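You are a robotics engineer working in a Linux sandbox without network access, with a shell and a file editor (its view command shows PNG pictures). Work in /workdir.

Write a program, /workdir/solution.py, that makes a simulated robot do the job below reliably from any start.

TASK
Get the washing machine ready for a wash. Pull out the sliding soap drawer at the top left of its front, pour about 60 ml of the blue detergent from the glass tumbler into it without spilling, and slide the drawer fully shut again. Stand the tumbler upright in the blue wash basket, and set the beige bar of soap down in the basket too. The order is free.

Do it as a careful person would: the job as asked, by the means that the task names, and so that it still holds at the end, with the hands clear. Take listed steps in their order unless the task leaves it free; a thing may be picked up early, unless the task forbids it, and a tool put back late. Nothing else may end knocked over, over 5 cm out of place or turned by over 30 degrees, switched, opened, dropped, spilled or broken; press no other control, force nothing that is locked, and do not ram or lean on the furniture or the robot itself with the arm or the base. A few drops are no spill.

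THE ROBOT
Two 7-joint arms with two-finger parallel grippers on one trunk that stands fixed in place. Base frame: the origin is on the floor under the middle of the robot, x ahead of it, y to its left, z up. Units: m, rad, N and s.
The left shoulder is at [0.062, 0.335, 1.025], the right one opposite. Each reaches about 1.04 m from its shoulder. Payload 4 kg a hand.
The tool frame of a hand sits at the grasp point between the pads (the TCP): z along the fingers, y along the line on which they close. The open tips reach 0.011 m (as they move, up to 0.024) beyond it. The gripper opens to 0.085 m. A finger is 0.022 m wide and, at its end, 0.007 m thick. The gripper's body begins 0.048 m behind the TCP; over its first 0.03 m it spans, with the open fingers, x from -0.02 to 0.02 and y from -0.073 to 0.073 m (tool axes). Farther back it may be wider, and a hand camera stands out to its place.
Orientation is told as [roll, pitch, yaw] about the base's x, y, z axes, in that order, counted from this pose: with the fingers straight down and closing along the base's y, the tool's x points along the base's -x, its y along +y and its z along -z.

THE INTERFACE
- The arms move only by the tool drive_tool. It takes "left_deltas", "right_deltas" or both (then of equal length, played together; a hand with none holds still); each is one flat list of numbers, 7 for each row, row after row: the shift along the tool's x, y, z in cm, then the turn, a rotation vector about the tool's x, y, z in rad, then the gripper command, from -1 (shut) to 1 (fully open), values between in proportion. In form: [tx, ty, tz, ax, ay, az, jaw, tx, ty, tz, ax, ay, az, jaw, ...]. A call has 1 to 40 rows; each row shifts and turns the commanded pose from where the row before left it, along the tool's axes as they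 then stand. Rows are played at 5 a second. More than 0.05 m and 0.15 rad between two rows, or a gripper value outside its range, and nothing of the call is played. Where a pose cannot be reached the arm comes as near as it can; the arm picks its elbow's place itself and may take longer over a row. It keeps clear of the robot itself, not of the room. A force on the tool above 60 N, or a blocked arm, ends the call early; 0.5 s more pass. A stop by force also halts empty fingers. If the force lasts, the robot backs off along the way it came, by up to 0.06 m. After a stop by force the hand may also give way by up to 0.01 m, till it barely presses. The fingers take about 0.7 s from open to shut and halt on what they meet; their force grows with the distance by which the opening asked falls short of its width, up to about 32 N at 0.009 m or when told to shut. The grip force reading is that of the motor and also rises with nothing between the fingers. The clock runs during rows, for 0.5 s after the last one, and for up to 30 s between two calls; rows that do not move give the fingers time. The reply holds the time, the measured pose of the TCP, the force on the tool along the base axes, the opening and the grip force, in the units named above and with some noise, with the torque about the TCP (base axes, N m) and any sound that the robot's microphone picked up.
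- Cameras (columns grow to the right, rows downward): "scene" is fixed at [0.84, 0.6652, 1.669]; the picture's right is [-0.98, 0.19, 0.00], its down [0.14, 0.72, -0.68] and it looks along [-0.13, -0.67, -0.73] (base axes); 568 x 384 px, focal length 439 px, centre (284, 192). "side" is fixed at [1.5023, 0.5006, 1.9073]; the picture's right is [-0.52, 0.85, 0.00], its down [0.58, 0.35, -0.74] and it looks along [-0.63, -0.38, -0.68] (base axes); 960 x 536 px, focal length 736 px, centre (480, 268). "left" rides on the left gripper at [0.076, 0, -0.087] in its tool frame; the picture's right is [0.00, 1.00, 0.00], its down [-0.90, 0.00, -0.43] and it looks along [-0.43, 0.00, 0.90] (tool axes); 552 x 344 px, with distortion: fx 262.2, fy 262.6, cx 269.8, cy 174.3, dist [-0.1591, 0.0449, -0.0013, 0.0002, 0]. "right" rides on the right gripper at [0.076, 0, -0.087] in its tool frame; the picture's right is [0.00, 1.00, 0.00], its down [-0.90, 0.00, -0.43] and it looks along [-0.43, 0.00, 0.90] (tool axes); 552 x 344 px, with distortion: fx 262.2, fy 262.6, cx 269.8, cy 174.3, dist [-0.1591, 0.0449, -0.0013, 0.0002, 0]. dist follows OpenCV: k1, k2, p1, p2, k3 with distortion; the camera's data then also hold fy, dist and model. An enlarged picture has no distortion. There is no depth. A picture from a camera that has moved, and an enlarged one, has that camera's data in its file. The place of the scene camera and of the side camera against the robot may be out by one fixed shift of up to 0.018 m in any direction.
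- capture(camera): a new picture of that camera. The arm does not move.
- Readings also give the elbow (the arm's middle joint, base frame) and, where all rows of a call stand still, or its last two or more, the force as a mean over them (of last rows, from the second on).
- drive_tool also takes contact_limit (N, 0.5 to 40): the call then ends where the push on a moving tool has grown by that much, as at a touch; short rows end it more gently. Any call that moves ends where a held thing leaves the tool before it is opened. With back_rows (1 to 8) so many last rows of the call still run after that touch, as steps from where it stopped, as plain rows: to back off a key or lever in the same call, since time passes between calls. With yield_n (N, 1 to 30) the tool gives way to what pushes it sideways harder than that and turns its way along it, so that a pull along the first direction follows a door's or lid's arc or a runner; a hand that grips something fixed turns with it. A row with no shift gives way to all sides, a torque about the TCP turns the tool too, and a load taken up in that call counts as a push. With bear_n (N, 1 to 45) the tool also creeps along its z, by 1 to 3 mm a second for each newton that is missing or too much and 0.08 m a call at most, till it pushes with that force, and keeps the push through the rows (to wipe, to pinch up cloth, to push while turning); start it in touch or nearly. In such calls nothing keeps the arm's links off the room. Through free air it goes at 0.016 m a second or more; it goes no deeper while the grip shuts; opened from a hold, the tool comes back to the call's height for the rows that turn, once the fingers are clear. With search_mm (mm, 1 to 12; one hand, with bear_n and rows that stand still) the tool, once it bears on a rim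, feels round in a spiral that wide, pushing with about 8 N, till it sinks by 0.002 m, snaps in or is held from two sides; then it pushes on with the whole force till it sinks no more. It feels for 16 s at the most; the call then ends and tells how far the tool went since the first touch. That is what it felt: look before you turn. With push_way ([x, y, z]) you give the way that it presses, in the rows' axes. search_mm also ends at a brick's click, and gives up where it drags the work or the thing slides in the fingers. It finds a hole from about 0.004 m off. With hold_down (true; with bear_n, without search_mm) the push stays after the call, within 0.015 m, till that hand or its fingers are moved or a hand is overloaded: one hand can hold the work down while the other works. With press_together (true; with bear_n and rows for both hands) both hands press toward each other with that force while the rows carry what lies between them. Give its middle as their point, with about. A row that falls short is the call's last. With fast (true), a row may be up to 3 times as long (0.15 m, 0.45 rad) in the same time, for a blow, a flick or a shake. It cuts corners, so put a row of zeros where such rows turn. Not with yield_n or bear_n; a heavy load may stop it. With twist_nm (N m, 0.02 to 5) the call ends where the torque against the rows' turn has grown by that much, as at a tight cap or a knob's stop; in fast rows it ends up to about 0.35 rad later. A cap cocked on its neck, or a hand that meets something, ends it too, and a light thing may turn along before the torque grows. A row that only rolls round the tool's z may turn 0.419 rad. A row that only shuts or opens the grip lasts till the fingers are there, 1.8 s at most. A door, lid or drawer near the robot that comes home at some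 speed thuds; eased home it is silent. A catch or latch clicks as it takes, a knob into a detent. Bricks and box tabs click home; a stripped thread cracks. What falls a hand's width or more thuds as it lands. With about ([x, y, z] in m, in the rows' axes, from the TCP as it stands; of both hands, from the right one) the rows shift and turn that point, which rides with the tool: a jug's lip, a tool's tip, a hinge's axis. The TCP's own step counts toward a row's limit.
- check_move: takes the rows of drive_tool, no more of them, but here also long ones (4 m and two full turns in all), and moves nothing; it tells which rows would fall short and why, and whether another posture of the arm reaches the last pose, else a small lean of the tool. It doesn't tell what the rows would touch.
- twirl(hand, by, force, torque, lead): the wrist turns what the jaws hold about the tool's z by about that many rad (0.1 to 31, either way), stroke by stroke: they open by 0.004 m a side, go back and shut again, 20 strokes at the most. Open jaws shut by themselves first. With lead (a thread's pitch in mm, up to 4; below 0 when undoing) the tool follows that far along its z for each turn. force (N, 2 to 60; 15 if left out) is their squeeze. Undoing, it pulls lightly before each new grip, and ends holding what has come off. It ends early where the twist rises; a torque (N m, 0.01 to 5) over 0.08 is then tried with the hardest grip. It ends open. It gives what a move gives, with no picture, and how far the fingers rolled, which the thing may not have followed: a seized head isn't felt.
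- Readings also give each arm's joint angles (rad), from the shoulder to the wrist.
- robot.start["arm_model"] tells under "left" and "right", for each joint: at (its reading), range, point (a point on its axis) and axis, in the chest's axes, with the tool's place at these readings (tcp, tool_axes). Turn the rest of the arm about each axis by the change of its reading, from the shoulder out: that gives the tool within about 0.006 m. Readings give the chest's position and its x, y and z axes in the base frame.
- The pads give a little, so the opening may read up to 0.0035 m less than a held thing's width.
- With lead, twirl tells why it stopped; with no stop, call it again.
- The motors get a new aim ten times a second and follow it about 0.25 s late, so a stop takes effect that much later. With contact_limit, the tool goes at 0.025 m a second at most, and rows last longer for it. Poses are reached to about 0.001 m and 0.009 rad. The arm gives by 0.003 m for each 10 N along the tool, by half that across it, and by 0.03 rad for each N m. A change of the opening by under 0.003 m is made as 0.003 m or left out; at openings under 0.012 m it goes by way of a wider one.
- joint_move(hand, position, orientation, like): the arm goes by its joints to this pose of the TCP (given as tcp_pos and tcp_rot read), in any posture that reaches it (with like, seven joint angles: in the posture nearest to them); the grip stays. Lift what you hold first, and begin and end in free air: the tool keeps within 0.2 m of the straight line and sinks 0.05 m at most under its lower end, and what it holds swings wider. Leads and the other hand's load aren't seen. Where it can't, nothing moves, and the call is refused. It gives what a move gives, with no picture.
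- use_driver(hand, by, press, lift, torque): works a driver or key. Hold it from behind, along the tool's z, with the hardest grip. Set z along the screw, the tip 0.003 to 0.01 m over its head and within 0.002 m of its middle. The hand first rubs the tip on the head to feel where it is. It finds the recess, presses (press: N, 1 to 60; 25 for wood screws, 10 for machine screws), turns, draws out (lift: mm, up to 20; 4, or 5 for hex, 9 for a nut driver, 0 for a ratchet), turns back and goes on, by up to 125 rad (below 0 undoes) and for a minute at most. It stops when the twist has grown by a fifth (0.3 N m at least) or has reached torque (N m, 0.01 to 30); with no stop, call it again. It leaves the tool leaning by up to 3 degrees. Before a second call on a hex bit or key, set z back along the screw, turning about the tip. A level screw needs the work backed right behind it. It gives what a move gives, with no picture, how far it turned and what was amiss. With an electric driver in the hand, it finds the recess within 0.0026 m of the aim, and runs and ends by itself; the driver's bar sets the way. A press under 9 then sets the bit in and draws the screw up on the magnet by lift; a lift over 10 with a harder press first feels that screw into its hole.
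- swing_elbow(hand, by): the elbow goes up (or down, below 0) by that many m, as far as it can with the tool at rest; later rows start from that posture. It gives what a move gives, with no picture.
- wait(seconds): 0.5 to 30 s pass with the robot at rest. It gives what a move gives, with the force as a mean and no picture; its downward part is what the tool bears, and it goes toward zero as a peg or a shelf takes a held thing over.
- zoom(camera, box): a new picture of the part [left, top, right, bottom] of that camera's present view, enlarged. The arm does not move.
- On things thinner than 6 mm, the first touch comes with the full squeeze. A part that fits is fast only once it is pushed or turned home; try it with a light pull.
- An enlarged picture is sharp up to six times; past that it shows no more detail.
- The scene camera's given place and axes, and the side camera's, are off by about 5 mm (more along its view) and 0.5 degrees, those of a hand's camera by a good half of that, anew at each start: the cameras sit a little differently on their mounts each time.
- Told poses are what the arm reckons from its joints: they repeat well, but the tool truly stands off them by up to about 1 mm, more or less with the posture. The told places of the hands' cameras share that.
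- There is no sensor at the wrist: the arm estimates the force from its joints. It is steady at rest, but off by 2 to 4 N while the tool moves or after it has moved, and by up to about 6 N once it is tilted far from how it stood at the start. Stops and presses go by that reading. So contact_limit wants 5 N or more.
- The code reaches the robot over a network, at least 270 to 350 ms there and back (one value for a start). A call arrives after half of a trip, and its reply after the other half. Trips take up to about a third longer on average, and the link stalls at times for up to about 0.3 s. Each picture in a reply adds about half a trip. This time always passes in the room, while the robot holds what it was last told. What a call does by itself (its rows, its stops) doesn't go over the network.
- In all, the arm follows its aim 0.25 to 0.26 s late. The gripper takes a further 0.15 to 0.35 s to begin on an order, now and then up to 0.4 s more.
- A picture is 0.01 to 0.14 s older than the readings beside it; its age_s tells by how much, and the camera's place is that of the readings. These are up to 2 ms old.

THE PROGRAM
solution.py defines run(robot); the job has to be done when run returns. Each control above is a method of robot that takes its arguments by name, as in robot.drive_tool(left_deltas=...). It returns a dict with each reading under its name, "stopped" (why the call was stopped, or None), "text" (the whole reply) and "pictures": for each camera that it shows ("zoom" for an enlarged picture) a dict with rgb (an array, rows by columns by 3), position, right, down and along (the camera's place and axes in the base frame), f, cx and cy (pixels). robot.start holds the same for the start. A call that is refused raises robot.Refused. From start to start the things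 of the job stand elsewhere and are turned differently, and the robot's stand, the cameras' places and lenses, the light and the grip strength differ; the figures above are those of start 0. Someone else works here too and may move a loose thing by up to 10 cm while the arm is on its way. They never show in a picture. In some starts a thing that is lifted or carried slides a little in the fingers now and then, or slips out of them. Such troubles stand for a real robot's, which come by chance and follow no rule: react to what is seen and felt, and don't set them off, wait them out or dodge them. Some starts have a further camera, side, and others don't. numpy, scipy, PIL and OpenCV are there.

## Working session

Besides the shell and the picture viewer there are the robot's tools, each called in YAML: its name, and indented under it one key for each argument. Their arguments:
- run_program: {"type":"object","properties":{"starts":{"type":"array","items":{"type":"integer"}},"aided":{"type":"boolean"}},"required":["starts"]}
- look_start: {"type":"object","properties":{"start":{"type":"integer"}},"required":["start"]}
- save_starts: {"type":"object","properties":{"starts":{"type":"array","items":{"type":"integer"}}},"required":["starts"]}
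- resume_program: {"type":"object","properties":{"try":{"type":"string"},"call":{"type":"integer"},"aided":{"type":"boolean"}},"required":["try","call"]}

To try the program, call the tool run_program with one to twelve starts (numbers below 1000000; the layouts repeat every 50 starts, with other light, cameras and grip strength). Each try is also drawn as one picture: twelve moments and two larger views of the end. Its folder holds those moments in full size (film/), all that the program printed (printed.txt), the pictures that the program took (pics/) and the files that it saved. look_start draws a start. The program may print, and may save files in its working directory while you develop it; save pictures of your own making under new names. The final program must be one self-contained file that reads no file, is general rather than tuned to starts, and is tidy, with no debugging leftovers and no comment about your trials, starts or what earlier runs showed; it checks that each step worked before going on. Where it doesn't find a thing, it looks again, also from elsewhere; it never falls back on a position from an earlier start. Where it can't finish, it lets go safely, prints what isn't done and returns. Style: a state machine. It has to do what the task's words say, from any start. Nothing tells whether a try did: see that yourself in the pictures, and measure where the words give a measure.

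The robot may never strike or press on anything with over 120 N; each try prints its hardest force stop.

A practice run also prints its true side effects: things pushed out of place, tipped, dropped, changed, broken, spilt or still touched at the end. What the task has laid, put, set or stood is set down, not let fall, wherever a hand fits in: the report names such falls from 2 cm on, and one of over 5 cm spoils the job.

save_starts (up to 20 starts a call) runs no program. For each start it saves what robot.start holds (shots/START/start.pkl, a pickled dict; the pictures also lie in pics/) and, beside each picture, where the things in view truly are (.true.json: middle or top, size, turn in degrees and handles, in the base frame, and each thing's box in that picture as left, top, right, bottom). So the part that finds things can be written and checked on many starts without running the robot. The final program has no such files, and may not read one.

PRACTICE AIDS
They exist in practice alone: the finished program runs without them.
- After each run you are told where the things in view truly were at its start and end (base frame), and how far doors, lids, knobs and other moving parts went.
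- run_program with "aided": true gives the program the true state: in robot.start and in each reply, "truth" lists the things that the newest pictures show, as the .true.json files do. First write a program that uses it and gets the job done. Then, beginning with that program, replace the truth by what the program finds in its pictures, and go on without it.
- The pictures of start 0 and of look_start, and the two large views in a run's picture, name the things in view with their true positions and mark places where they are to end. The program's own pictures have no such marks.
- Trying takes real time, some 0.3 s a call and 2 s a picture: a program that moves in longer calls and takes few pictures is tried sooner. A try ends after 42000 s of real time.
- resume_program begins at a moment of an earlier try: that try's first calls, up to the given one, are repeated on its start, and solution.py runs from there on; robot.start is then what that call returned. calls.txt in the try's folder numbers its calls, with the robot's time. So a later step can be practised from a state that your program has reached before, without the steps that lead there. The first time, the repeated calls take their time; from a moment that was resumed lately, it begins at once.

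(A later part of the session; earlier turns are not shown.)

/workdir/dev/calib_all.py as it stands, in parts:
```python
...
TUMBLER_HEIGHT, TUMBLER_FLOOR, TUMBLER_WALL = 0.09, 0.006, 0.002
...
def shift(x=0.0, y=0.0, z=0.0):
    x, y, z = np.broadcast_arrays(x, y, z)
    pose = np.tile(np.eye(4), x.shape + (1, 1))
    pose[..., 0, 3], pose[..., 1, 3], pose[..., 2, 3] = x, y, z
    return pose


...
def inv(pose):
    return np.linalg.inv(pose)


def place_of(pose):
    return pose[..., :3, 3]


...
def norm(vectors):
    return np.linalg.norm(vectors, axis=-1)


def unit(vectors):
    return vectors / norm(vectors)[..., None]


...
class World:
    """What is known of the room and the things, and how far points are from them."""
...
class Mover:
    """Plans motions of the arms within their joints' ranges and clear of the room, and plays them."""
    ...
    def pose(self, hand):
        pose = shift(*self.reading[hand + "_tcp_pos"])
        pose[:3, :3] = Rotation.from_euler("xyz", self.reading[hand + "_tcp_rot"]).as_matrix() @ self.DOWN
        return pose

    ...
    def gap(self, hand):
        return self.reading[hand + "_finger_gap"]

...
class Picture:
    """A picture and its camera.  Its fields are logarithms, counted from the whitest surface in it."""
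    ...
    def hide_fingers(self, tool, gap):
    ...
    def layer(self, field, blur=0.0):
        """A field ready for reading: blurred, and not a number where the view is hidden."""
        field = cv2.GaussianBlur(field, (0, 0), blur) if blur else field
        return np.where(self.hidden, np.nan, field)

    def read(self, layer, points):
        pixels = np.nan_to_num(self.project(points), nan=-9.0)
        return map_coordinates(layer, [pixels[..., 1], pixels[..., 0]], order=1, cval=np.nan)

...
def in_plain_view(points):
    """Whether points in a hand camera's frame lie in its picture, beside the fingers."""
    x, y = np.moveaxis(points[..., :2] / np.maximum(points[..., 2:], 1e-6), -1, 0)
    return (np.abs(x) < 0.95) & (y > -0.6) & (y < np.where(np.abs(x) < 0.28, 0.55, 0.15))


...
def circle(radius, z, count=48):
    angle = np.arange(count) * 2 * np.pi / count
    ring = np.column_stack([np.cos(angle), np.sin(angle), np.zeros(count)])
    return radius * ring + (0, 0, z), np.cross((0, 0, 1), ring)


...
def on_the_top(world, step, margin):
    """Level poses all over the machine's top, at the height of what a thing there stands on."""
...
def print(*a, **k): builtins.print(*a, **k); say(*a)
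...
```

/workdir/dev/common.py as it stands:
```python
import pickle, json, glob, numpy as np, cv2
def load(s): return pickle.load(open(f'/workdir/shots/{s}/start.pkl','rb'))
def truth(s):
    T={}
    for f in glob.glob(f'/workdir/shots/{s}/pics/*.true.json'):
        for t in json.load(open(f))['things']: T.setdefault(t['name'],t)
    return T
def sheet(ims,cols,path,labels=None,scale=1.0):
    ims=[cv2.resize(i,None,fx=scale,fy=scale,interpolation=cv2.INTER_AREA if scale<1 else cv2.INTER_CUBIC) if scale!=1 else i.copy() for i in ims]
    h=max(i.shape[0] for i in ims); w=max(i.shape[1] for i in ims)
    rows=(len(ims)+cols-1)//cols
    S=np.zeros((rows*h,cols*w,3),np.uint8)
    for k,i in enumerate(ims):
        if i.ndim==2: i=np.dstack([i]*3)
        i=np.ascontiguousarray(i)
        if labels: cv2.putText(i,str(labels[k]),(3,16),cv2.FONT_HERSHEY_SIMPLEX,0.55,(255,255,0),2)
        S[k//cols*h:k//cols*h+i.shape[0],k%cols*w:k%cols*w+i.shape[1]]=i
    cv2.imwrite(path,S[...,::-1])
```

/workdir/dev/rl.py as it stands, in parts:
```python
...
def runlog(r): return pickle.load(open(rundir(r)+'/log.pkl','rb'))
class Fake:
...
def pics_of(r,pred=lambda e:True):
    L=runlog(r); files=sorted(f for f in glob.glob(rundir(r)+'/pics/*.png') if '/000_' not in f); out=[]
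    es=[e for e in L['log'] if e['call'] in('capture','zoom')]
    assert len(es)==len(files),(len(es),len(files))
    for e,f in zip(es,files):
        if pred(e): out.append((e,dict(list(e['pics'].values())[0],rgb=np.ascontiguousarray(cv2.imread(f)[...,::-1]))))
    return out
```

```bash
cd /workdir && cat src/p9_dev.py && cat dev/vl.py && cat dev/h7.py | head -60 && ls runs | tail -30
```

```text
# ------------- development only
import pickle, time, traceback, sys
np.set_printoptions(precision=4, suppress=True, linewidth=200)
import builtins
DETAIL = open('detail.txt', 'w')
def say(*a): builtins.print(*a, file=DETAIL, flush=True)
def print(*a, **k): builtins.print(*a, **k); say(*a)
T0 = time.time()
JOB = []; LOG = []; STATE = ['']
class Spy:
    def __init__(s, r):
        s.r, s.start, s.Refused, s.n = r, r.start, r.Refused, 0; s.last = r.start
    def __getattr__(s, name):
        def call(**kw):
            try: rep = getattr(s.r, name)(**kw)
            except s.Refused as e:
                print('   REFUSED', name, e); raise
            s.n += 1
            if 'left_tcp_pos' in rep: s.last = rep
            j = JOB[0]; h = j.hand or 'left'
            if rep.get('stopped'): (say if 'as was asked' in rep['stopped'] else print)(f"   #{s.n} t={rep['t']:.0f} stop: {rep['stopped'][:70]} F={rep[h+'_contact_force']}")
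            if rep.get('heard'): say(f'   #{s.n} heard', rep['heard'])
            f = sys._getframe(1); stack = []
            while f: stack.append(f.f_code.co_name); f = f.f_back
            w = j.world
            LOG.append(dict(n=s.n, wall=time.time() - T0, call=name, kw=kw, state=STATE[0], stack=stack[:6], hand=j.hand, held=j.held and dict(vars(j.held)),
                world={k: v for k, v in vars(w).items()}, reading={k: v for k, v in s.last.items() if k not in ('pictures', 'truth', 'arm_model')}, text=rep.get('text'), truth=rep.get('truth'),
                pics={k: {a: b for a, b in p.items() if a != 'rgb'} for k, p in rep.get('pictures', {}).items()}))
            return rep
        return call
def run(robot):
    spy = Spy(robot); job = Job(spy); JOB.append(job)
    def wrap_state(name):
        fn = getattr(job, name)
        def w():
            STATE[0] = name
            if name not in ('choose', 'begin'): say(f"== #{spy.n} t={spy.last['t']:.0f} wall={time.time() - T0:.0f} {name}")
            return fn()
        setattr(job, name, w)
    for name in STATES: wrap_state(name)
    plan = job.mover.plan
    def loud(*a, **k):
        t = time.process_time(); p = plan(*a, **k); z = p.keys[min(2, len(p.keys) - 1)][:3, 2]
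        say(f"   plan {p.hand} cost {p.cost:.1f} hd {(np.arctan2(z[1], z[0]) - yaw_of(job.world.machine)) / DEG:.0f} dip {-np.arcsin(z[2]) / DEG:.0f}"); return p
    job.mover.plan = loud
    push = job.push_handle
    def loud_push(*a):
        x = push(*a); say(f"   touch {x} tips at {job.tips_x():.4f}"); return x
    job.push_handle = loud_push
    find = job.find
    def loud_find(name, *a, **k):
        DEBUG.clear(); x = find(name, *a, **k); p = getattr(job.world, name)
        say(f"   #{spy.n} {name} " + ('none' if x is None else f"{place_of(p)[:2].round(3)} {yaw_of(p) / DEG:.0f} moved {1000 * x:.0f}"), DEBUG[-1].round(2) if DEBUG else ''); return x
    job.find = loud_find
    seen = job.seen_in_hand
    def loud_seen():
        DEBUG.clear(); x = seen()
        say(f"   #{spy.n} in hand", None if x is None else (1000 * (x - job.held.seen)).round(), DEBUG[-1].round(2) if DEBUG else '', f"gap {job.mover.gap(job.hand):.4f} F {job.mover.grip_force(job.hand):.0f}"); return x
    job.seen_in_hand = loud_seen
    for fname in ('find_machine', 'find_machine_roughly'):
        def loud_m(*a, fn=globals()[fname], fname=fname):
            DEBUG.clear(); p = fn(*a); say(f"   #{spy.n} {fname}", None if p is None else f"{place_of(p)[:2].round(3)} {yaw_of(p) / DEG:.1f}", np.round(DEBUG[-1], 2) if DEBUG else ''); return p
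        globals()[fname] = loud_m
    try: job.run()
    except Exception: traceback.print_exc(file=sys.stdout)
    print(f"== end #{spy.n} t={spy.last['t']:.0f} wall={time.time() - T0:.0f}")
    pickle.dump(dict(log=LOG, start={k: v for k, v in robot.start.items()}), open('log.pkl', 'wb'))
STATES = 'choose begin survey measure_machine find_things finish recover give_up take_for_basket bring_nearer stow open_drawer shut_drawer take_to_pour pour gauge gauge_from_afar'.split()
from rl import *
import time
D=pickle.load(open('/workdir/dev/data.pkl','rb'))
def pic(d): return Picture(d['data']).hide_fingers(d['tool'],d['gap'])
def get(r,n): return [d for d in D if d['run']==r and d['n']==n][0]
def draw(im,p,pts,c=(0,255,0),k=1):
    for u in p.project(np.reshape(pts,(-1,3))):
        if np.isfinite(u[0]) and abs(u).max()<5000: cv2.circle(im,(int(round(u[0]*k+(k-1)/2)),int(round(u[1]*k+(k-1)/2))),1,c,-1)
    return im
def fields(p): return (255*np.dstack([p.beige,p.white*.8,p.blue])).astype(np.uint8)
from rl import *
H=pickle.load(open('held_soap.pkl','rb'))
def variant(h,t,cut):
    p=Picture(h['data'])
    if cut is None: p.hide_fingers(h['tool'],h['gap'])
    else: p.hide(apply(h['tool'],lattice((-0.02,0.01),(-0.06,0.06),(-0.06,cut))))
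    DEBUG.clear(); return find_held_soap(p,t,h['size']),DEBUG[-1][0]
for cut in [None if a=='none' else float(a) for a in sys.argv[1:]]:
    first_d=[]; jit=[]; S=[]; bad=[]
    for h in H:
        first='check_grip' not in h['stack']
        if first: g0=h['held']['grip']
        f,s=variant(h,h['tool']@inv(g0),cut); S.append(s)
        if f is None: continue
        d=1000*(place_of(inv(h['tool'])@f)-place_of(inv(g0)))[[0,2]]
        if first: first_d.append(d); ref=d
        else:
            jit.append(norm(d-ref))
            if jit[-1]>4: bad.append(f"{h['run']}:{h['n']}({(d-ref)[0]:.0f},{(d-ref)[1]:.0f})")
    print(cut,'first',np.mean(first_d,0).round(1),np.std(first_d,0).round(1),'jitter',np.percentile(jit,[50,90,97,100]).round(1),'score',np.percentile(S,[0,5,50]).round(2)); print('  ',' '.join(bad))
024_start121
024_start122
024_start123
024_start124
024_start125
024_start126
024_start127
024_start128
025_start105
025_start121
025_start122
025_start124
026_start102
026_start103
026_start106
026_start108
026_start110
026_start111
026_start112
026_start113
027_start111
027_start122
027_start124
027_start125
027_start127
028_start111
028_start122
028_start124
028_start125
028_start127
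```

```bash
cd /workdir && sed -n 1,395p src/p2_vision.py
```

```text
# --------------------------------------------------------------------------- seeing

class Picture:
    """A picture and its camera.  Its fields are logarithms, counted from the whitest surface in it."""

    def __init__(self, data):
        axes = np.column_stack([data["right"], data["down"], data["along"]])
        self.pose = shift(*data["position"])
        self.pose[:3, :3] = Rotation.from_matrix(axes).as_matrix()
        self.focal = np.array([data["f"], data.get("fy", data["f"])])
        self.centre = np.array([data["cx"], data["cy"]]) - 0.5
        self.dist = np.zeros(5) if data.get("dist") is None else np.array(data["dist"])
        red, green, blue = np.log(np.moveaxis(data["rgb"], 2, 0).astype(np.float32) + 8)
        light, warm = (red + 2 * green + blue) / 4, cv2.GaussianBlur(red - blue, (0, 0), 0.7)
        bright = (light >= np.percentile(light, 95) - 0.35) & (warm >= min(-0.15, warm.max()))
        balance = np.clip(np.percentile(warm[bright], 15), -0.15, 0.35) if bright.any() else 0.0
        self.light, self.warm = light - np.percentile(light, 95), warm - np.float32(balance)
        self.blue = ramp(-self.warm, 0.12, 0.4) * ramp(self.light, -2.4, -1.9)
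        self.white = ramp(self.light, -1.0, -0.45) * ramp(np.abs(self.warm), 0.26, 0.1)
        red_hue = ramp(cv2.GaussianBlur(green - (red + blue) / 2, (0, 0), 0.7), -0.05, -0.2)
        shade = 0.6 * np.minimum(self.light, 0)         # shadows on the white top are warm, too
        self.beige = ramp(self.warm + shade, 0.05, 0.32) * (1 - red_hue)
        self.hidden = np.zeros(light.shape, np.uint8)

    def project(self, points):
        """Columns and rows; not a number for points behind the camera."""
        local = (points - place_of(self.pose)) @ self.pose[:3, :3]
        xy = local[..., :2] / np.where(local[..., 2:] > 0.01, local[..., 2:], np.nan)
        k1, k2, p1, p2, k3 = self.dist
        r2 = (xy ** 2).sum(-1, keepdims=True)
        xy = xy * (1 + r2 * (k1 + r2 * (k2 + r2 * k3)) + 2 * (xy @ (p2, p1))[..., None]) + r2 * (p2, p1)
        return xy * self.focal + self.centre

    def hide(self, points):
        """Take the hull of the points for unknown."""
        pixels = self.project(points)
        pixels = np.clip(pixels[np.isfinite(pixels[:, 0])], -5000, 5000).astype(np.int32)
        if len(pixels) > 2:
            cv2.fillConvexPoly(self.hidden, cv2.convexHull(pixels), 1)
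        return self

    def hide_fingers(self, tool, gap):
        tip, inner = tip_reach(gap), gap / 2 - 0.001
        parts = [(0.012, (inner, inner + 0.012), (tip - 0.04, tip + 0.001)),
                 (0.015, (inner + 0.002, inner + 0.024), (tip - 0.052, tip - 0.036)),
                 (0.019, (0.7 * inner, inner + 0.028), (-0.08, tip - 0.055))]
        for side, (x, y, z) in itertools.product((-1, 1), parts):
            self.hide(apply(tool, list(itertools.product((-x, x), side * np.array(y), z))))
        return self

    def hide_palm(self, tool):
        """Hide the gripper's body and what lies in its shadow."""
        return self.hide(apply(tool, lattice((-0.02, 0.01), (-0.06, 0.06), (-0.06, -0.02))))

    def layer(self, field, blur=0.0):
        """A field ready for reading: blurred, and not a number where the view is hidden."""
        field = cv2.GaussianBlur(field, (0, 0), blur) if blur else field
        return np.where(self.hidden, np.nan, field)

    def read(self, layer, points):
        pixels = np.nan_to_num(self.project(points), nan=-9.0)
        return map_coordinates(layer, [pixels[..., 1], pixels[..., 0]], order=1, cval=np.nan)

    def beside(self, layer, points, tangents, reach):
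        """The layer `reach` metres to the left and to the right of a curve, as the camera sees it."""
        left = reach * unit(np.cross(tangents, points - place_of(self.pose)))
        return self.read(layer, points + left), self.read(layer, points - left)

    def pixel_size(self, point):
        return norm(point - place_of(self.pose)) / self.focal[0]

    def box_round(self, points, margin):
        pixels = self.project(points)
        low, high = np.nanmin(pixels, 0), np.nanmax(pixels, 0)
        box = [*(low - margin * (high - low) / 2), *(high + margin * (high - low) / 2)]
        return [int(v) for v in np.clip(box, 0, 2 * self.hidden.shape[::-1])]


def ramp(values, zero, one):
    return np.clip((values - zero) / (one - zero), 0, 1)


def in_plain_view(points):
    """Whether points in a hand camera's frame lie in its picture, beside the fingers."""
    x, y = np.moveaxis(points[..., :2] / np.maximum(points[..., 2:], 1e-6), -1, 0)
    return (np.abs(x) < 0.95) & (y > -0.6) & (y < np.where(np.abs(x) < 0.28, 0.55, 0.15))


def known_mean(values, weights=1.0, least=0.0):
    """Mean over the last axis of the values that are known; those lacking from a share `least` count as zero."""
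    weights = np.broadcast_to(weights, values.shape)
    known = np.maximum((weights * np.isfinite(values)).sum(-1), least * weights.sum(-1))
    return np.nansum(weights * values, -1) / np.maximum(known, 1e-9)


def climb(score, pose, x=0.0, y=0.0, z=0.0, yaw=0.0, halvings=3):
    """The best pose near a first one, by ever smaller steps in its own frame; and its score."""
    steps = dict(x=x, y=y, z=z, yaw=yaw)
    o = options(**{name: (0.0, -step, step) if step else (0.0,) for name, step in steps.items()})
    for size in 0.5 ** np.arange(halvings + 1):
        moves = shift(size * o.x, size * o.y, size * o.z) @ turn("z", size * o.yaw)
        for _ in range(10):
            scores = score(pose @ moves)
            pose = pose @ moves[scores.argmax()]
            if not scores.argmax():
                break
    return pose, scores.max()


def best_apart(poses, scores, count, distance, angle=np.inf):
    """The best few poses that are not near each other."""
    scores, picks = np.array(scores), []
    while len(picks) < count and len(scores) and scores.max() > -np.inf:
        picks.append(poses[scores.argmax()])
        far, turned = apart(poses, picks[-1])
        scores[(far < distance) & (turned < angle)] = -np.inf
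    return picks


def in_batches(score, poses):
    return np.concatenate([np.zeros(0)] + [score(poses[i:i + 2000]) for i in range(0, len(poses), 2000)])


def line(a, b, count):
    """Points along a straight edge, and their tangents."""
    return np.linspace(a, b, count), np.tile(np.subtract(b, a), (count, 1))


def circle(radius, z, count=48):
    angle = np.arange(count) * 2 * np.pi / count
    ring = np.column_stack([np.cos(angle), np.sin(angle), np.zeros(count)])
    return radius * ring + (0, 0, z), np.cross((0, 0, 1), ring)


def joined(*curves):
    return tuple(np.concatenate(part) for part in zip(*curves))


def sides(picture, layer, poses, curve, reach):
    """The layer to the left and to the right of a curve (points, tangents) on a thing at these poses."""
    tangents = curve[1] @ np.swapaxes(poses[..., :3, :3], -1, -2)
    return picture.beside(layer, apply(poses, curve[0]), tangents, reach)


def on_the_top(world, step, margin):
    """Level poses all over the machine's top, at the height of what a thing there stands on."""
    o = options(x=np.arange(TOP_X[0] + margin, TOP_X[1] - margin, step),
                y=np.arange(TOP_Y[0] + margin, TOP_Y[1] - margin, step))
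    spots = place_of(world.machine @ shift(o.x, o.y, TOP))
    inside = world.basket is not None and world.basket_distance(spots)[1] < 0
    return shift(spots[:, 0], spots[:, 1], TOP + BASKET_FLOOR * inside)


def facing_as(before, pose):
    """Of the two ways round of a symmetric thing, the one nearer to how it stood before."""
    turned = before is not None and abs(wrap(yaw_of(pose) - yaw_of(before))) > np.pi / 2
    return pose @ turn("z", np.pi * turned)


# ---- the machine

def top_edges():
    """The top's edges, each with the top on its left: right, back, left, front."""
    (front, back), (right, left) = TOP_X, TOP_Y
    return [line((front + 0.02, right, TOP), (back - 0.02, right, TOP), 24),
            line((back, right + 0.02, TOP), (back, left - 0.02, TOP), 24),
            line((back - 0.02, left, TOP), (front + 0.02, left, TOP), 24),
            line((front, left - 0.02, TOP), (front, right + 0.02, TOP), 24)]


def lattice(xs, ys, zs):
    return np.array(list(itertools.product(xs, ys, zs)))


def find_machine_roughly(pictures):
    """The machine as a white top with the basket on it, between the white sink, the tiled wall and a dark table."""
    middle = np.array([np.mean(TOP_X), np.mean(TOP_Y), 0])
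    depth, width = np.linspace(*np.add(TOP_X, (0.025, -0.025)), 6), np.linspace(*np.add(TOP_Y, (0.025, -0.025)), 6)
    parts = [(lattice(depth, width, [TOP]), lambda p: 2 * np.maximum(p.white, p.blue) - 1.6),
             (lattice(depth[1:5], (0.25, 0.35), [TOP]), lambda p: p.white - 0.5),
             (lattice([0.6], width, (1.0, 1.1)), lambda p: ramp(p.light, -1.1, -0.6) * ramp(p.warm, 0.05, 0.15) - 0.5),
             (lattice(depth[1:5], (-0.56, -0.64), [TOP]), lambda p: ramp(p.light, -0.4, -0.9) - 0.5)]
    points, tangents = joined(*top_edges()[:2])
    edges = points[::2] - middle, tangents[::2]

    def scorer(reach):
        blurs = [0.4 * reach / p.pixel_size(np.array([0.6, 0, TOP])) for p in pictures]
        areas = [(p, p.layer(look(p), blur), area - middle) for p, blur in zip(pictures, blurs) for area, look in parts]
        whites = [(p, p.layer(p.white + 0.5 * p.blue, blur)) for p, blur in zip(pictures, blurs)]
        return lambda poses: (
            sum(known_mean(p.read(layer, apply(poses, area)), least=1) for p, layer, area in areas)
            + sum(known_mean(np.subtract(*sides(p, layer, poses, edges, reach)) - 0.1, least=1) for p, layer in whites))

    spots = lattice(np.arange(-0.3, 1.3, 0.04), np.arange(-1.1, 1.1, 0.04), [TOP + 0.04])
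    blue = sum(np.nan_to_num(p.read(p.layer(p.blue, 0.035 * p.focal[0]), spots)) for p in pictures)
    if blue.max() < 0.4:
        return None
    spots = spots[norm(spots - spots[blue.argmax()]) < 0.42]
    poses = planar(spots[:, :1], spots[:, 1:2], np.arange(0, 360, 7.5) * DEG).reshape(-1, 4, 4)
    poses = poses[place_of(inv(poses))[:, 0] < -middle[0]]
    firsts = best_apart(poses, in_batches(scorer(0.04), poses), 8, 0.1, 20 * DEG)
    fine = scorer(0.025)
    fits = [climb(fine, first, 0.02, 0.02, yaw=3 * DEG) for first in firsts]
    pose, score = max(fits, key=lambda fit: fit[1])
    DEBUG.append([score] + [max([0] + [f[1] for f in fits if apart(f[0], pose)[0] > 0.08 or apart(f[0], pose)[1] > 0.3])])
    return pose @ shift(*-middle) if score > 0.8 else None


def find_machine(picture, rough):
    """The machine by the front and side edges of its top, seen from above by a camera of inexact height."""
    right, _, left, front = top_edges()
    middle = shift(0.12, np.mean(TOP_Y))
    edges = [(points - place_of(middle), tangents) for points, tangents in (right, left, front)]
    pixel = picture.pixel_size(place_of(rough) + (0, 0, TOP))

    def scorer(reach):
        layer = picture.layer(picture.white + np.maximum(picture.light, -1.2), 0.5 * reach / pixel)
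        return lambda poses: np.array([
            known_mean(np.clip(np.subtract(*sides(picture, layer, poses, edge, reach)), -0.3, 1.2), least=0.3)
            for edge in edges])

    o = options(x=np.arange(-7, 8) * 0.012, y=np.arange(-7, 8) * 0.012, yaw=np.arange(-15, 16, 2.5) * DEG)
    poses = rough @ middle @ planar(o.x, o.y, o.yaw)
    coarse = scorer(0.012)
    pose = poses[in_batches(lambda p: coarse(p).sum(0), poses).argmax()]
    for reach in (0.012, 0.006, 0.0025):
        fine = scorer(reach)
        pose, _ = climb(lambda p: fine(p).sum(0) - (p[:, 2, 3] / 0.04) ** 2, pose, reach, reach, reach, 3 * reach)
    DEBUG.append(np.r_[scorer(0.006)(pose[None]).ravel(), 1000 * pose[2, 3]])
    if scorer(0.006)(pose[None]).min() < 0.35:
        return None
    return shift(z=-pose[2, 3]) @ pose @ inv(middle)


# ---- the basket

def rounded_rectangle(half, radius, z, count=64):
    """Points and tangents, evenly spread."""
    ring = circle(radius, z, 64)[0]
    points = ring + np.sign(ring + 1e-9) * (half[0] - radius, half[1] - radius, 0)
    run = np.r_[0, np.cumsum(norm(np.diff(points, axis=0, append=points[:1])))]
    at = np.arange(count) * run[-1] / count
    points = np.column_stack([np.interp(at, run[:-1], column, period=run[-1]) for column in points.T])
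    return points, np.roll(points, -1, 0) - np.roll(points, 1, 0)


def find_basket(picture, world, glimpse=False):
    """The basket by the outlines of its blue rim and floor plate.  With `glimpse`, a small part of it will do."""
    rim = rounded_rectangle(np.subtract(BASKET_RIM, BASKET_TUBE), BASKET_CORNER, BASKET_HEIGHT - BASKET_TUBE)
    plate = rounded_rectangle(BASKET_BASE, 0.002, BASKET_FLOOR / 2)
    floor = lattice(np.linspace(-0.12, 0.12, 6), np.linspace(-0.08, 0.08, 4), [BASKET_FLOOR])
    body = np.concatenate([rim[0][::2], floor])
    outward = unit(np.cross(rim[1], (0, 0, 1))) - (0, 0, 0.17)
    pixel = picture.pixel_size(place_of(world.machine @ shift(0.35, -0.2, TOP + 0.05)))

    def evidence(poses, layer, reach):
        """For points of the model, how much the picture speaks for them: 1 at the most."""
        from_inside = ((place_of(inv(poses) @ picture.pose)[:, None] - rim[0]) * outward).sum(-1) < 0
        on, off = (sides(picture, layer, poses, rim, max(BASKET_TUBE + s * reach, 0))[1] for s in (-1, 1))
        return np.concatenate([np.where(from_inside, on - off, np.nan),
                               np.subtract(*sides(picture, layer, poses, plate, reach)),
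                               picture.read(layer, apply(poses, body)) - 0.8], 1)

    def scorer(reach):
        layer = picture.layer(picture.blue, 0.35 * reach / pixel)
        return lambda poses: np.nansum(evidence(poses, layer, reach), 1)

    spots = on_the_top(SimpleNamespace(machine=world.machine, basket=None), 0.02, 0.07)
    poses = (spots[:, None] @ turn("z", np.arange(0, 180, 9) * DEG)).reshape(-1, 4, 4)
    fits = best_apart(poses, in_batches(scorer(0.018), poses), 6, 0.04, 20 * DEG)
    fits += [] if world.basket is None else [world.basket]
    for reach in (0.008, 0.003):
        score = scorer(reach)
        fits = [climb(lambda p: score(p) - ((p[:, 2, 3] - TOP) / 0.007) ** 2, pose,
                      reach, reach, reach / 2, yaw=6 * reach, halvings=2)[0] for pose in fits]
    scores = score(np.array(fits))
    if world.basket is not None:
        scores *= 1 - 0.3 * np.sin(yaw_of(np.array(fits)) - yaw_of(world.basket)) ** 2
    pose = fits[scores.argmax()]
    on = picture.read(picture.layer(picture.blue), apply(pose, rim[0]))
    DEBUG.append(np.r_[scores.max(), 100 * np.isfinite(on).mean(), 100 * known_mean(on), 1000 * (pose[2, 3] - TOP)].round())
    least_score, least_seen = (15, 0.2) if glimpse else (35, 0.55)
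    if scores.max() < least_score or np.isfinite(on).mean() < least_seen or known_mean(on) < 0.5:
        return None
    return facing_as(world.basket, planar(*place_of(pose)[:2], yaw_of(pose), TOP))


# ---- the soap

def soap_outline(size):
    return lattice((-0.5, 0.5), (-0.5, 0.5), (0, 1)) * size


def soap_score(picture, size, reach, pixel):
    """A function that tells how well the soap's outline at given poses parts beige from the rest."""
    half, layer = np.array(size) / 2, picture.layer(picture.beige, max(0.5 * reach / pixel, 0.5))
    points, tangents, normals = [], [], []
    for axis, a, b in itertools.product(range(3), (-1, 1), (-1, 1)):
        one, other = a * np.eye(3)[axis - 1], b * np.eye(3)[axis - 2]
        for along in np.linspace(0.007 - half[axis], half[axis] - 0.007, int(size[axis] / 0.007)):
            points.append((one + other) * (half - 0.0005) + along * np.eye(3)[axis] + (0, 0, half[2]))
            tangents.append(np.cross(one, other))
            normals.append((one, other))
    points, tangents, normals = np.array(points), np.array(tangents), np.array(normals)
    core = lattice((-0.5, 0, 0.5), (-0.5, 0.5), (0.6, 1.4)) * half

    def score(poses):
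        to_eye = place_of(inv(poses) @ picture.pose)[:, None] - points
        facing = np.einsum("pni,nki->pnk", to_eye, normals) > 0
        outline = facing[..., 0] * 1.0 - facing[..., 1]
        step = outline * np.subtract(*sides(picture, layer, poses, (points, tangents), reach))
        filled = picture.read(layer, apply(poses, core))
        return known_mean(step, np.abs(outline), 0.4) + known_mean(np.minimum(filled - 0.8, 0), least=0.5)
    return score


def fit_soap(picture, size, poses, **freedom):
    """The soap's pose, setting out from the likeliest of the given ones; and how plainly it shows."""
    pixel = picture.pixel_size(np.median(place_of(poses), 0) + (0, 0, size[2]))
    coarse, middling, fine = (soap_score(picture, size, reach, pixel) for reach in (0.007, 0.003, 0.0012))
    fits = []
    for pose in best_apart(poses, in_batches(coarse, poses), 3, 0.015, 30 * DEG):
        pose, _ = climb(middling, pose, halvings=1, **freedom)
        pose, _ = climb(fine, pose, halvings=2, **{name: step / 3 for name, step in freedom.items()})
        fits.append((pose, middling(pose[None])[0]))
    return max(fits, key=lambda fit: fit[1])


def find_soap(picture, world):
    """The soap's pose, and its length, width and height as it lies.

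    The camera's place is inexact, so a fit may lie off the ground; it is brought there along the line of sight.
    """
    spots = on_the_top(world, 0.01, 0.015)
    beige = picture.read(picture.layer(picture.beige, 2), place_of(spots) + (0, 0, 0.02))
    poses = (spots[beige > 0.6, None] @ turn("z", np.arange(0, 180, 15) * DEG)).reshape(-1, 4, 4)
    if not len(poses):
        return None, world.soap_size
    a, b, c = SOAP
    fits = []
    for size, step in itertools.product(((a, b, c), (a, c, b), (b, c, a)), (0.0, 0.004)):
        pose, score = fit_soap(picture, size, poses, x=0.004, y=0.004, z=step, yaw=6 * DEG)
        off, sight = pose[2, 3] - world.ground(pose), place_of(pose) - place_of(picture.pose)
        fits.append((shift(*-sight * off / sight[2]) @ pose, score - (off / 0.05) ** 2, size))
    pose, score, size = max(fits, key=lambda fit: fit[1] + 0.18 * (fit[2] == world.soap_size))
    DEBUG.append(np.r_[np.reshape([f[1] for f in fits], (-1, 2)).max(1), 0])
    return (facing_as(world.soap, pose), size) if score > 0.5 else (None, world.soap_size)


def find_held_soap(picture, soap, size):
    """The soap between the fingers: where it is thought to be, or else slid from there."""
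    o = options(x=np.arange(-6, 7) * 0.004, z=np.arange(-8, 6) * 0.004)
    pose, score = fit_soap(picture, size, soap @ shift(o.x, 0, o.z), x=0.003, y=0.002, z=0.004)
    DEBUG.append(np.array([score]))
    return pose if score > 0.35 else None


# ---- the tumbler

def tumbler_outline():
    return np.concatenate([circle(radius, z, 24)[0] for radius, z in zip(TUMBLER_RADII, (0, TUMBLER_HEIGHT))])


def fit_rim(picture, rims):
    """The rim, a thin dark ring, setting out from the likeliest of the given poses; and how plainly it shows."""
    ring = circle(RIM_RADIUS, 0.0, 56)

    def disc(radius):
        return cv2.getStructuringElement(cv2.MORPH_ELLIPSE, (2 * int(round(radius)) + 1,) * 2)

    def roughly(pixel, slack):
        light = cv2.GaussianBlur(picture.light, (0, 0), max(0.0003 / pixel, 0.5))
        thin = np.tanh(cv2.morphologyEx(light, cv2.MORPH_BLACKHAT, disc(max(0.0025 / pixel, 2))) / 0.4)
        layer = picture.layer(cv2.dilate(thin, disc(slack / pixel)), slack / pixel)
        reach = max(0.0025, 2.2 * pixel) + 2.5 * slack
        return lambda poses: known_mean(picture.read(layer, apply(poses, ring[0]))
                                        - np.mean(sides(picture, layer, poses, ring, reach), 0), least=0.6)

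    def closely(pixel):
        layer = picture.layer(picture.light * max(3, pixel / 0.00033), max(0.0004 / pixel, 0.5))
        reach = max(0.0022, 2 * pixel)
        return lambda poses: known_mean(np.tanh(np.minimum(*sides(picture, layer, poses, ring, reach))
                                                - picture.read(layer, apply(poses, ring[0]))), least=0.6)

    scores = in_batches(roughly(picture.pixel_size(np.median(place_of(rims), 0)), 0.0011), rims)
    fits = []
    for rim in best_apart(rims, scores, 6, 0.006):
        pixel = picture.pixel_size(place_of(rim))
        rim, _ = climb(roughly(pixel, 0.0007), rim, 0.002, 0.002, 0.002, halvings=1)
        fits.append(climb(closely(pixel), rim, 0.001, 0.001, 0.001))
    DEBUG.append(np.array([max(f[1] for f in fits), max([0] + [f[1] for f in fits if apart(f[0], max(fits, key=lambda fit: fit[1])[0])[0] > 0.012])]))
    return max(fits, key=lambda fit: fit[1])
```

```bash
cd /workdir/dev && cat rl.py && cat x3.py && cat s2.py | head -30
```

```text
import sys,pickle,glob,warnings
from common import *
warnings.simplefilter('ignore')
exec(''.join(open(f'/workdir/src/{n}.py').read() for n in ('p0_head','p1_arm','p2_vision','p3_ways')))
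np.set_printoptions(precision=3,suppress=True,linewidth=200)
def rundir(r): return glob.glob(f'/workdir/runs/{int(r):03d}_*')[0] if isinstance(r,int) else glob.glob('/workdir/runs/%03d_start%s'%(int(r.split('_')[0]),r.split('_')[1]))[0]
def runlog(r): return pickle.load(open(rundir(r)+'/log.pkl','rb'))
class Fake:
    def __init__(s,st): s.start=st
def state_at(r,n):
    L=runlog(r); e=[e for e in L['log'] if e['n']==n][0]; w=World(); vars(w).update(e['world']); m=Mover(Fake(L['start']),w); m.reading=e['reading']; m.aim={h:m.pose(h) for h in HANDS}
    return L,e,w,m
def pics_of(r,pred=lambda e:True):
    L=runlog(r); files=sorted(f for f in glob.glob(rundir(r)+'/pics/*.png') if '/000_' not in f); out=[]
    es=[e for e in L['log'] if e['call'] in('capture','zoom')]
    assert len(es)==len(files),(len(es),len(files))
    for e,f in zip(es,files):
        if pred(e): out.append((e,dict(list(e['pics'].values())[0],rgb=np.ascontiguousarray(cv2.imread(f)[...,::-1]))))
    return out
from vl import *
def look(r,ns):
    out=[]
    for e,p in pics_of(r,lambda e:e['n'] in ns):
        im=cv2.resize(p['rgb'],(552,344)); cv2.putText(im,f"{r} #{e['n']}",(4,16),0,.5,(0,255,0),1); out.append(im)
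    return out
ims=[]
for a in sys.argv[1:]:
    r,ns=a.split(':'); ims+=look(r,[int(n) for n in ns.split(',')])
ims+=[ims[0]*0]*(-len(ims)%3)
cv2.imwrite('a.png',np.vstack([np.hstack(ims[i:i+3]) for i in range(0,len(ims),3)])[...,::-1])
from rl import *
import re,os,sys
def table(pats):
    rows=[]
    for d in sorted(sum([glob.glob(f'/workdir/runs/{p}') for p in pats],[])):
        r=f"{int(os.path.basename(d)[:3])}_{d.split('start')[1]}"
        if not os.path.exists(d+'/log.pkl'): continue
        R=runlog(r); L=R['log']; ml=[(float(a),float(b)) for a,b in re.findall(r'([\d.]+) ml in the tumbler, ([\d.]+) ml poured',open(d+'/printed.txt').read())]
        if len(ml)<2: continue
        lefts=[ml[0][0]]+[a for a,b in ml if b]; k=0; seq=[]
        for e in L:
            if not e['held'] or e['held']['name']!='tumbler': seq=[]; continue
            g=e['reading'][e['hand']+'_finger_gap']
            if 'seen_in_hand' in e['stack']: seq.append(round((g-e['held']['gap'])*1e4))
            if e['call']=='wait' and e['kw']['seconds']==9 and k+1<len(lefts):
                m=Mover(Fake(R['start']),World()); m.reading=e['reading']; tool=m.pose(e['hand']); t=tool@inv(e['held']['grip'])
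                tilt=np.arccos(t[2,2]); loc=t[:3,:3].T@[0,0,-1]; k+=1
                rows.append(dict(r=r,k=k,before=lefts[k-1],left=lefts[k],tilt=tilt,az=np.arctan2(loc[1],loc[0]),dip=-np.arcsin(e['held']['grip'][2,2]),gap=e['held']['gap'],seq=seq[1:]+[round((g-e['held']['gap'])*1e4)],slid=e['held']['slid'],hand=e['hand'],F=e['reading'][e['hand']+'_gripper_force']))
    return rows
if __name__=='__main__':
    for x in table(sys.argv[1:]):
        print(x['r'],x['k'],f"{x['before']:.0f}->{x['left']:.0f} tilt {x['tilt']/DEG:.1f} err {retained_ml(x['tilt'])-x['left']:+.1f} az {x['az']/DEG:.0f} dip {x['dip']/DEG:.0f} gap {1e3*x['gap']:.1f} F {x['F']:.0f}",x['hand'][0],min(x['seq']),x['seq'][-1],round(1e3*x['slid']))
```

```bash
cd /workdir/dev && cat > k1.py <<'E'
from rl import *
import os,re
def probe(p,w,zs,thr):
    light=p.layer(p.light,1)
    pools=np.array([circle(0.014,z-TUMBLER_HEIGHT,8)[0] for z in zs]); sur=circle(0.055,0.03-TUMBLER_HEIGHT,12)[0]
    rims=on_the_top(w,0.0025,0.02)@shift(z=TUMBLER_HEIGHT)
    dark=p.read(light,place_of(rims)[:,None,None]+pools)<thr
    ok=(unit(place_of(p.pose)-place_of(rims))[:,2]>0.42)&(dark.mean(2).max(1)>0.7); rims=rims[ok]
    pool=np.nan_to_num(p.read(light,place_of(rims)[:,None,None]+pools)).max(2).min(1)
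    ar=np.nan_to_num(p.read(light,place_of(rims)[:,None]+sur),nan=-2)
    return rims,np.percentile(ar,35,axis=1)-pool
for d in sorted(glob.glob('/workdir/runs/02[5-8]_*')):
    r=f"{int(os.path.basename(d)[:3])}_{d.split('start')[1]}"
    if not os.path.exists(d+'/log.pkl'): continue
    ml=re.findall(r'([\d.]+) ml in the tumbler',open(d+'/printed.txt').read())
    out=[]
    try: P=pics_of(r,lambda e:e['call']=='capture' and not e['held'] and e['hand'] and e['world']['tumbler'] is not None and e['state'] in('gauge','take_for_basket','stow','find_things'))
    except AssertionError: continue
    for e,data in P:
        w=World(); vars(w).update(e['world']); m=Mover(Fake(runlog(r)['start']),w); m.reading=e['reading']
        if 'soap' in str(e['stack']): continue
        p=Picture(data).hide_fingers(m.pose(e['hand']),m.gap(e['hand']))
        loc=place_of(inv(p.pose)@w.tumbler@shift(z=.05))
        if not in_plain_view(loc) or loc[2]<0: continue
        rims,c=probe(p,w,(0.012,0.018,0.028,0.038,0.048),-0.4)
        near=norm((place_of(rims)-place_of(w.tumbler))[:,:2])<0.03
        out.append(f"{norm(loc):.2f}:{c[near].max(initial=-9):.2f}/{c[~near].max(initial=-9):.2f}")
    print(r,ml,' '.join(out))
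E
timeout 550 python k1.py 2>&1 | cut -c1-260
```

```text
25_105 ['122.0', '55.5'] 0.44:1.72/1.63 0.23:1.13/0.76
25_121 ['100.8', '42.9'] 0.45:1.72/0.53 0.23:1.05/0.57
25_122 ['92.9', '39.3'] 0.62:1.11/0.98 0.23:0.98/0.52
25_124 ['110.7', '56.7'] 0.61:1.26/1.11 0.23:1.20/0.65
26_102 ['111.9', '104.4'] 0.59:1.16/1.14 0.23:1.26/0.95
26_103 ['102.8', '90.9'] 0.60:1.43/1.29 0.23:1.37/1.03
26_106 ['97.5', '48.5'] 0.60:1.20/1.19 0.25:1.00/0.58
26_108 ['112.9', '72.3'] 0.60:1.41/1.38 0.23:1.31/0.78
26_110 ['111.9', '54.7'] 0.60:1.30/1.29 0.23:1.11/0.70
26_111 ['120.5', '62.0'] 0.62:1.22/1.03 0.23:1.23/1.23
26_112 ['111.9', '36.0'] 0.61:1.29/1.17 0.23:0.96/0.71
26_113 ['118.4', '23.8'] 0.61:1.26/1.17 0.23:0.74/0.23
27_111 ['100.4'] 0.62:1.20/1.06
27_122 ['74.8'] 0.62:1.13/0.97
27_124 ['92.8'] 0.61:1.23/1.11
27_125 ['86.1'] 0.60:1.33/1.21
27_127 ['86.8'] 0.62:1.15/1.08
28_111 ['99.1', '36.9'] 0.62:1.21/1.04 0.23:1.08/0.79
28_122 ['77.8', '17.6'] 0.62:1.12/1.01 0.23:0.72/0.46
28_124 ['93.0', '29.4'] 0.61:1.26/1.10 0.23:1.02/0.55
28_125 ['85.9', '24.0'] 0.60:1.33/1.26 0.23:0.89/0.52
28_127 ['86.6', '30.9'] 0.62:1.14/1.07 0.23:0.95/0.54
```

```bash
cd /workdir/dev && grep -l find_tumbler *.py | grep -v final_ ; cat hh.sh; cat cache2.py | head -40; cat h4.py; cat ed.py
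```

```text
calib_025.py
calib_026.py
calib_all.py
calib_rest.py
e1.py
h1.py
mock.py
t2.py
v10.py
v2.py
(OMP_NUM_THREADS=1 python h1.py 0 $@ & OMP_NUM_THREADS=1 python h1.py 1 $@; wait); python h2.py
"""Adds pictures of unaided runs to data.pkl; the 'truth' is the program's own last estimate before each pick-up."""
from rl import *
from cache import tool_of
def items(r):
    L=runlog(r); log=L['log']; P={e['n']:p for e,p in pics_of(r)}; out=[]; cur={k:log[-1]['world'][k] for k in('machine','basket','soap','tumbler')}; true={}; blank={k:False for k in cur}
    for e in log[::-1]:
        for k in('soap','tumbler'):
            if e['held'] and e['held']['name']==k: blank[k]=True
            elif blank[k] and e['world'][k] is not None: cur[k]=e['world'][k]; blank[k]=False
        true[e['n']]=dict(cur)
    for e in log:
        if e['n'] in P and e['kw']['camera'] in HANDS:
            h=e['kw']['camera']; tool=tool_of(e['reading'],h); key=(e['call'],tuple(tool[:3].round(2).ravel()))
            if key in [o['key'] for o in out[-6:]]: continue
            out.append(dict(key=key,run=r,n=e['n'],call=e['call'],state=e['state'],stack=e['stack'],hand=h,tool=tool,gap=e['reading'][h+'_finger_gap'],held=e['held'],world=e['world'],data=P[e['n']],true=true[e['n']]))
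    return out
D=pickle.load(open('data.pkl','rb'))
for r in sys.argv[1:]:
    it=items(r); print(r,len(it)); D=[d for d in D if d['run']!=r]+it
pickle.dump(D,open('data.pkl','wb'))
# radial profile of edge strength round the rim, by sector, at the fitted poses
from rl import *
H={(h['run'],h['n']):h for h in pickle.load(open('held.pkl','rb')) if h['held']['name']=='tumbler'}
R=sum((pickle.load(open(f'h1_{i}.pkl','rb')) for i in (0,1)),[])
rad=np.arange(0.027,0.036,0.0003); acc=[]
for r in R:
    if abs(np.arcsin(r['held']['grip'][2,2]))>27*DEG or r['state']=='pour': continue
    h=H[r['run'],r['n']]; p=Picture(h['data']); lay=cv2.GaussianBlur(p.light,(0,0),.6)
    acc.append([np.tanh(np.abs(np.subtract(*sides(p,lay,h['tool']@r['rim'],circle(x,0,48),0.0004)))/.4) for x in rad])
A=np.nanmean(acc,0); print((rad*1000).round(1))
for k in range(0,25,3): print(k*7.5,(100*(A[:,k]+A[:,-k])/2).round().astype(int))
def sub(f,pairs):
    f='/workdir/src/'+f; s=open(f).read()
    for a,b in pairs:
        assert s.count(a)==1,(f,a,s.count(a))
        s=s.replace(a,b)
    open(f,'w').write(s)
def between(f,a,b,new):
    f='/workdir/src/'+f; s=open(f).read(); assert s.count(a)==1,(a,s.count(a)); i=s.index(a); j=s.index(b,i+1)
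    open(f,'w').write(s[:i]+new+s[j:])
```

```bash
cd /workdir/dev && cat e1.py; echo ----; cat t2.py; echo ----; cat par.sh; nproc
```

```text
"""errors of the three finders against the true start places, for pictures before the thing was first touched"""
from vl import *
N={'basket':'wash basket','soap':'laundry soap','tumbler':'detergent tumbler'}
what=sys.argv[1]; rows=[]; touched=set()
for d in D:
    if not d['run'].startswith(('15','16','18')): continue
    if d['held'] and d['held']['name']==what: touched.add(d['run'])
    if d['run'] in touched or d['call']!='capture' or d['state']=='measure_machine' or d['held']: continue
    T=truth(int(d['run'].split('_')[1])%50).get(N[what])
    if T is None: continue
    t=planar(*T['centre'][:2],T['yaw']*DEG,TOP); w=World(); vars(w).update(d['world']); p=pic(d); DEBUG.clear()
    pts=apply(t,{'soap':soap_outline(SOAP),'tumbler':tumbler_outline()[24:],'basket':rounded_rectangle(BASKET_RIM,.05,.11)[0]}[what])
    if np.isfinite(p.read(p.layer(p.light),pts)).mean()<.7: continue
    size=SOAP
    if what=='soap': w.soap_size=SOAP; m,size=find_soap(p,w,*([True] if len(sys.argv)>2 else []))
    elif what=='tumbler': m=find_tumbler(p,w,lambda p,x:p)
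    else: m=find_basket(p,w)
    dist=norm(place_of(t)-place_of(p.pose))
    if m is None or size!=SOAP: print(d['run'],d['n'],'miss',round(dist,2),size,DEBUG[-1].round(2) if DEBUG else ''); continue
    e=place_of(inv(planar(*place_of(t)[:2],bearing(place_of(p.pose),place_of(t))))@m)[:2]*1000
    if norm(e)>25: continue
    rows.append([dist,*e,*DEBUG[-1][:4]])
R=np.array([r[:6] for r in rows])
for name,k in (('near',R[:,0]<.3),('far',R[:,0]>=.3)):
    if k.any(): print(what,name,k.sum(),'mean',R[k,1:3].mean(0).round(1),'sd',R[k,1:3].std(0).round(1),'max',abs(R[k,1:3]).max(0).round(),'scores',np.sort(R[k,3])[:5].round(2),'margin',np.sort(R[k,3]-R[k,4:6].max(1))[:5].round(2))
k=R[:,0]<.3; print('flat-side near pct',np.percentile(R[k,3]-R[k,4],[0,10,50,90]).round(2),'far',np.percentile(R[~k,3]-R[~k,4],[0,10,50,90]).round(2))
----
exec(open('t1.py').read().split("out=[]")[0])
n=hit=0
for name,d,t in items[int(sys.argv[1])::2]:
    p=pic(d); w=World(); vars(w).update(d['world']); w.tumbler=None
    if np.isfinite(p.read(p.layer(p.light),apply(t,tumbler_outline()[24:]))).mean()<.8: continue
    sight=place_of(p.pose)-place_of(t)-(0,0,.09)
    if norm(sight)<.25 or unit(sight)[2]<.45: continue
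    Z=[]; f=find_tumbler(p,w,lambda p,x:(Z.append(x),p)[1]); n+=1
    if Z: 
        c=Z[0].reshape(-1,48,3)[:,:24].mean(1); e=norm((c-place_of(t))[:,:2]).min(); b=p.box_round(Z[0],.3); Z=(e,b[2]-b[0],b[3]-b[1])
        if e>.004 or max(Z[1]/552,Z[2]/344)>.36: print(name,'zoom',np.round(Z,3))
    elif f is None or norm(place_of(f)-place_of(t))>.015: print(name,'miss',f is None)
print(n)
----
#!/bin/bash
OMP_NUM_THREADS=1 timeout 560 python $1 $2 0 > p1.txt 2>&1 & OMP_NUM_THREADS=1 timeout 560 python $1 $2 1 > p2.txt 2>&1; wait; cat p1.txt p2.txt | cut -c1-200
2
```

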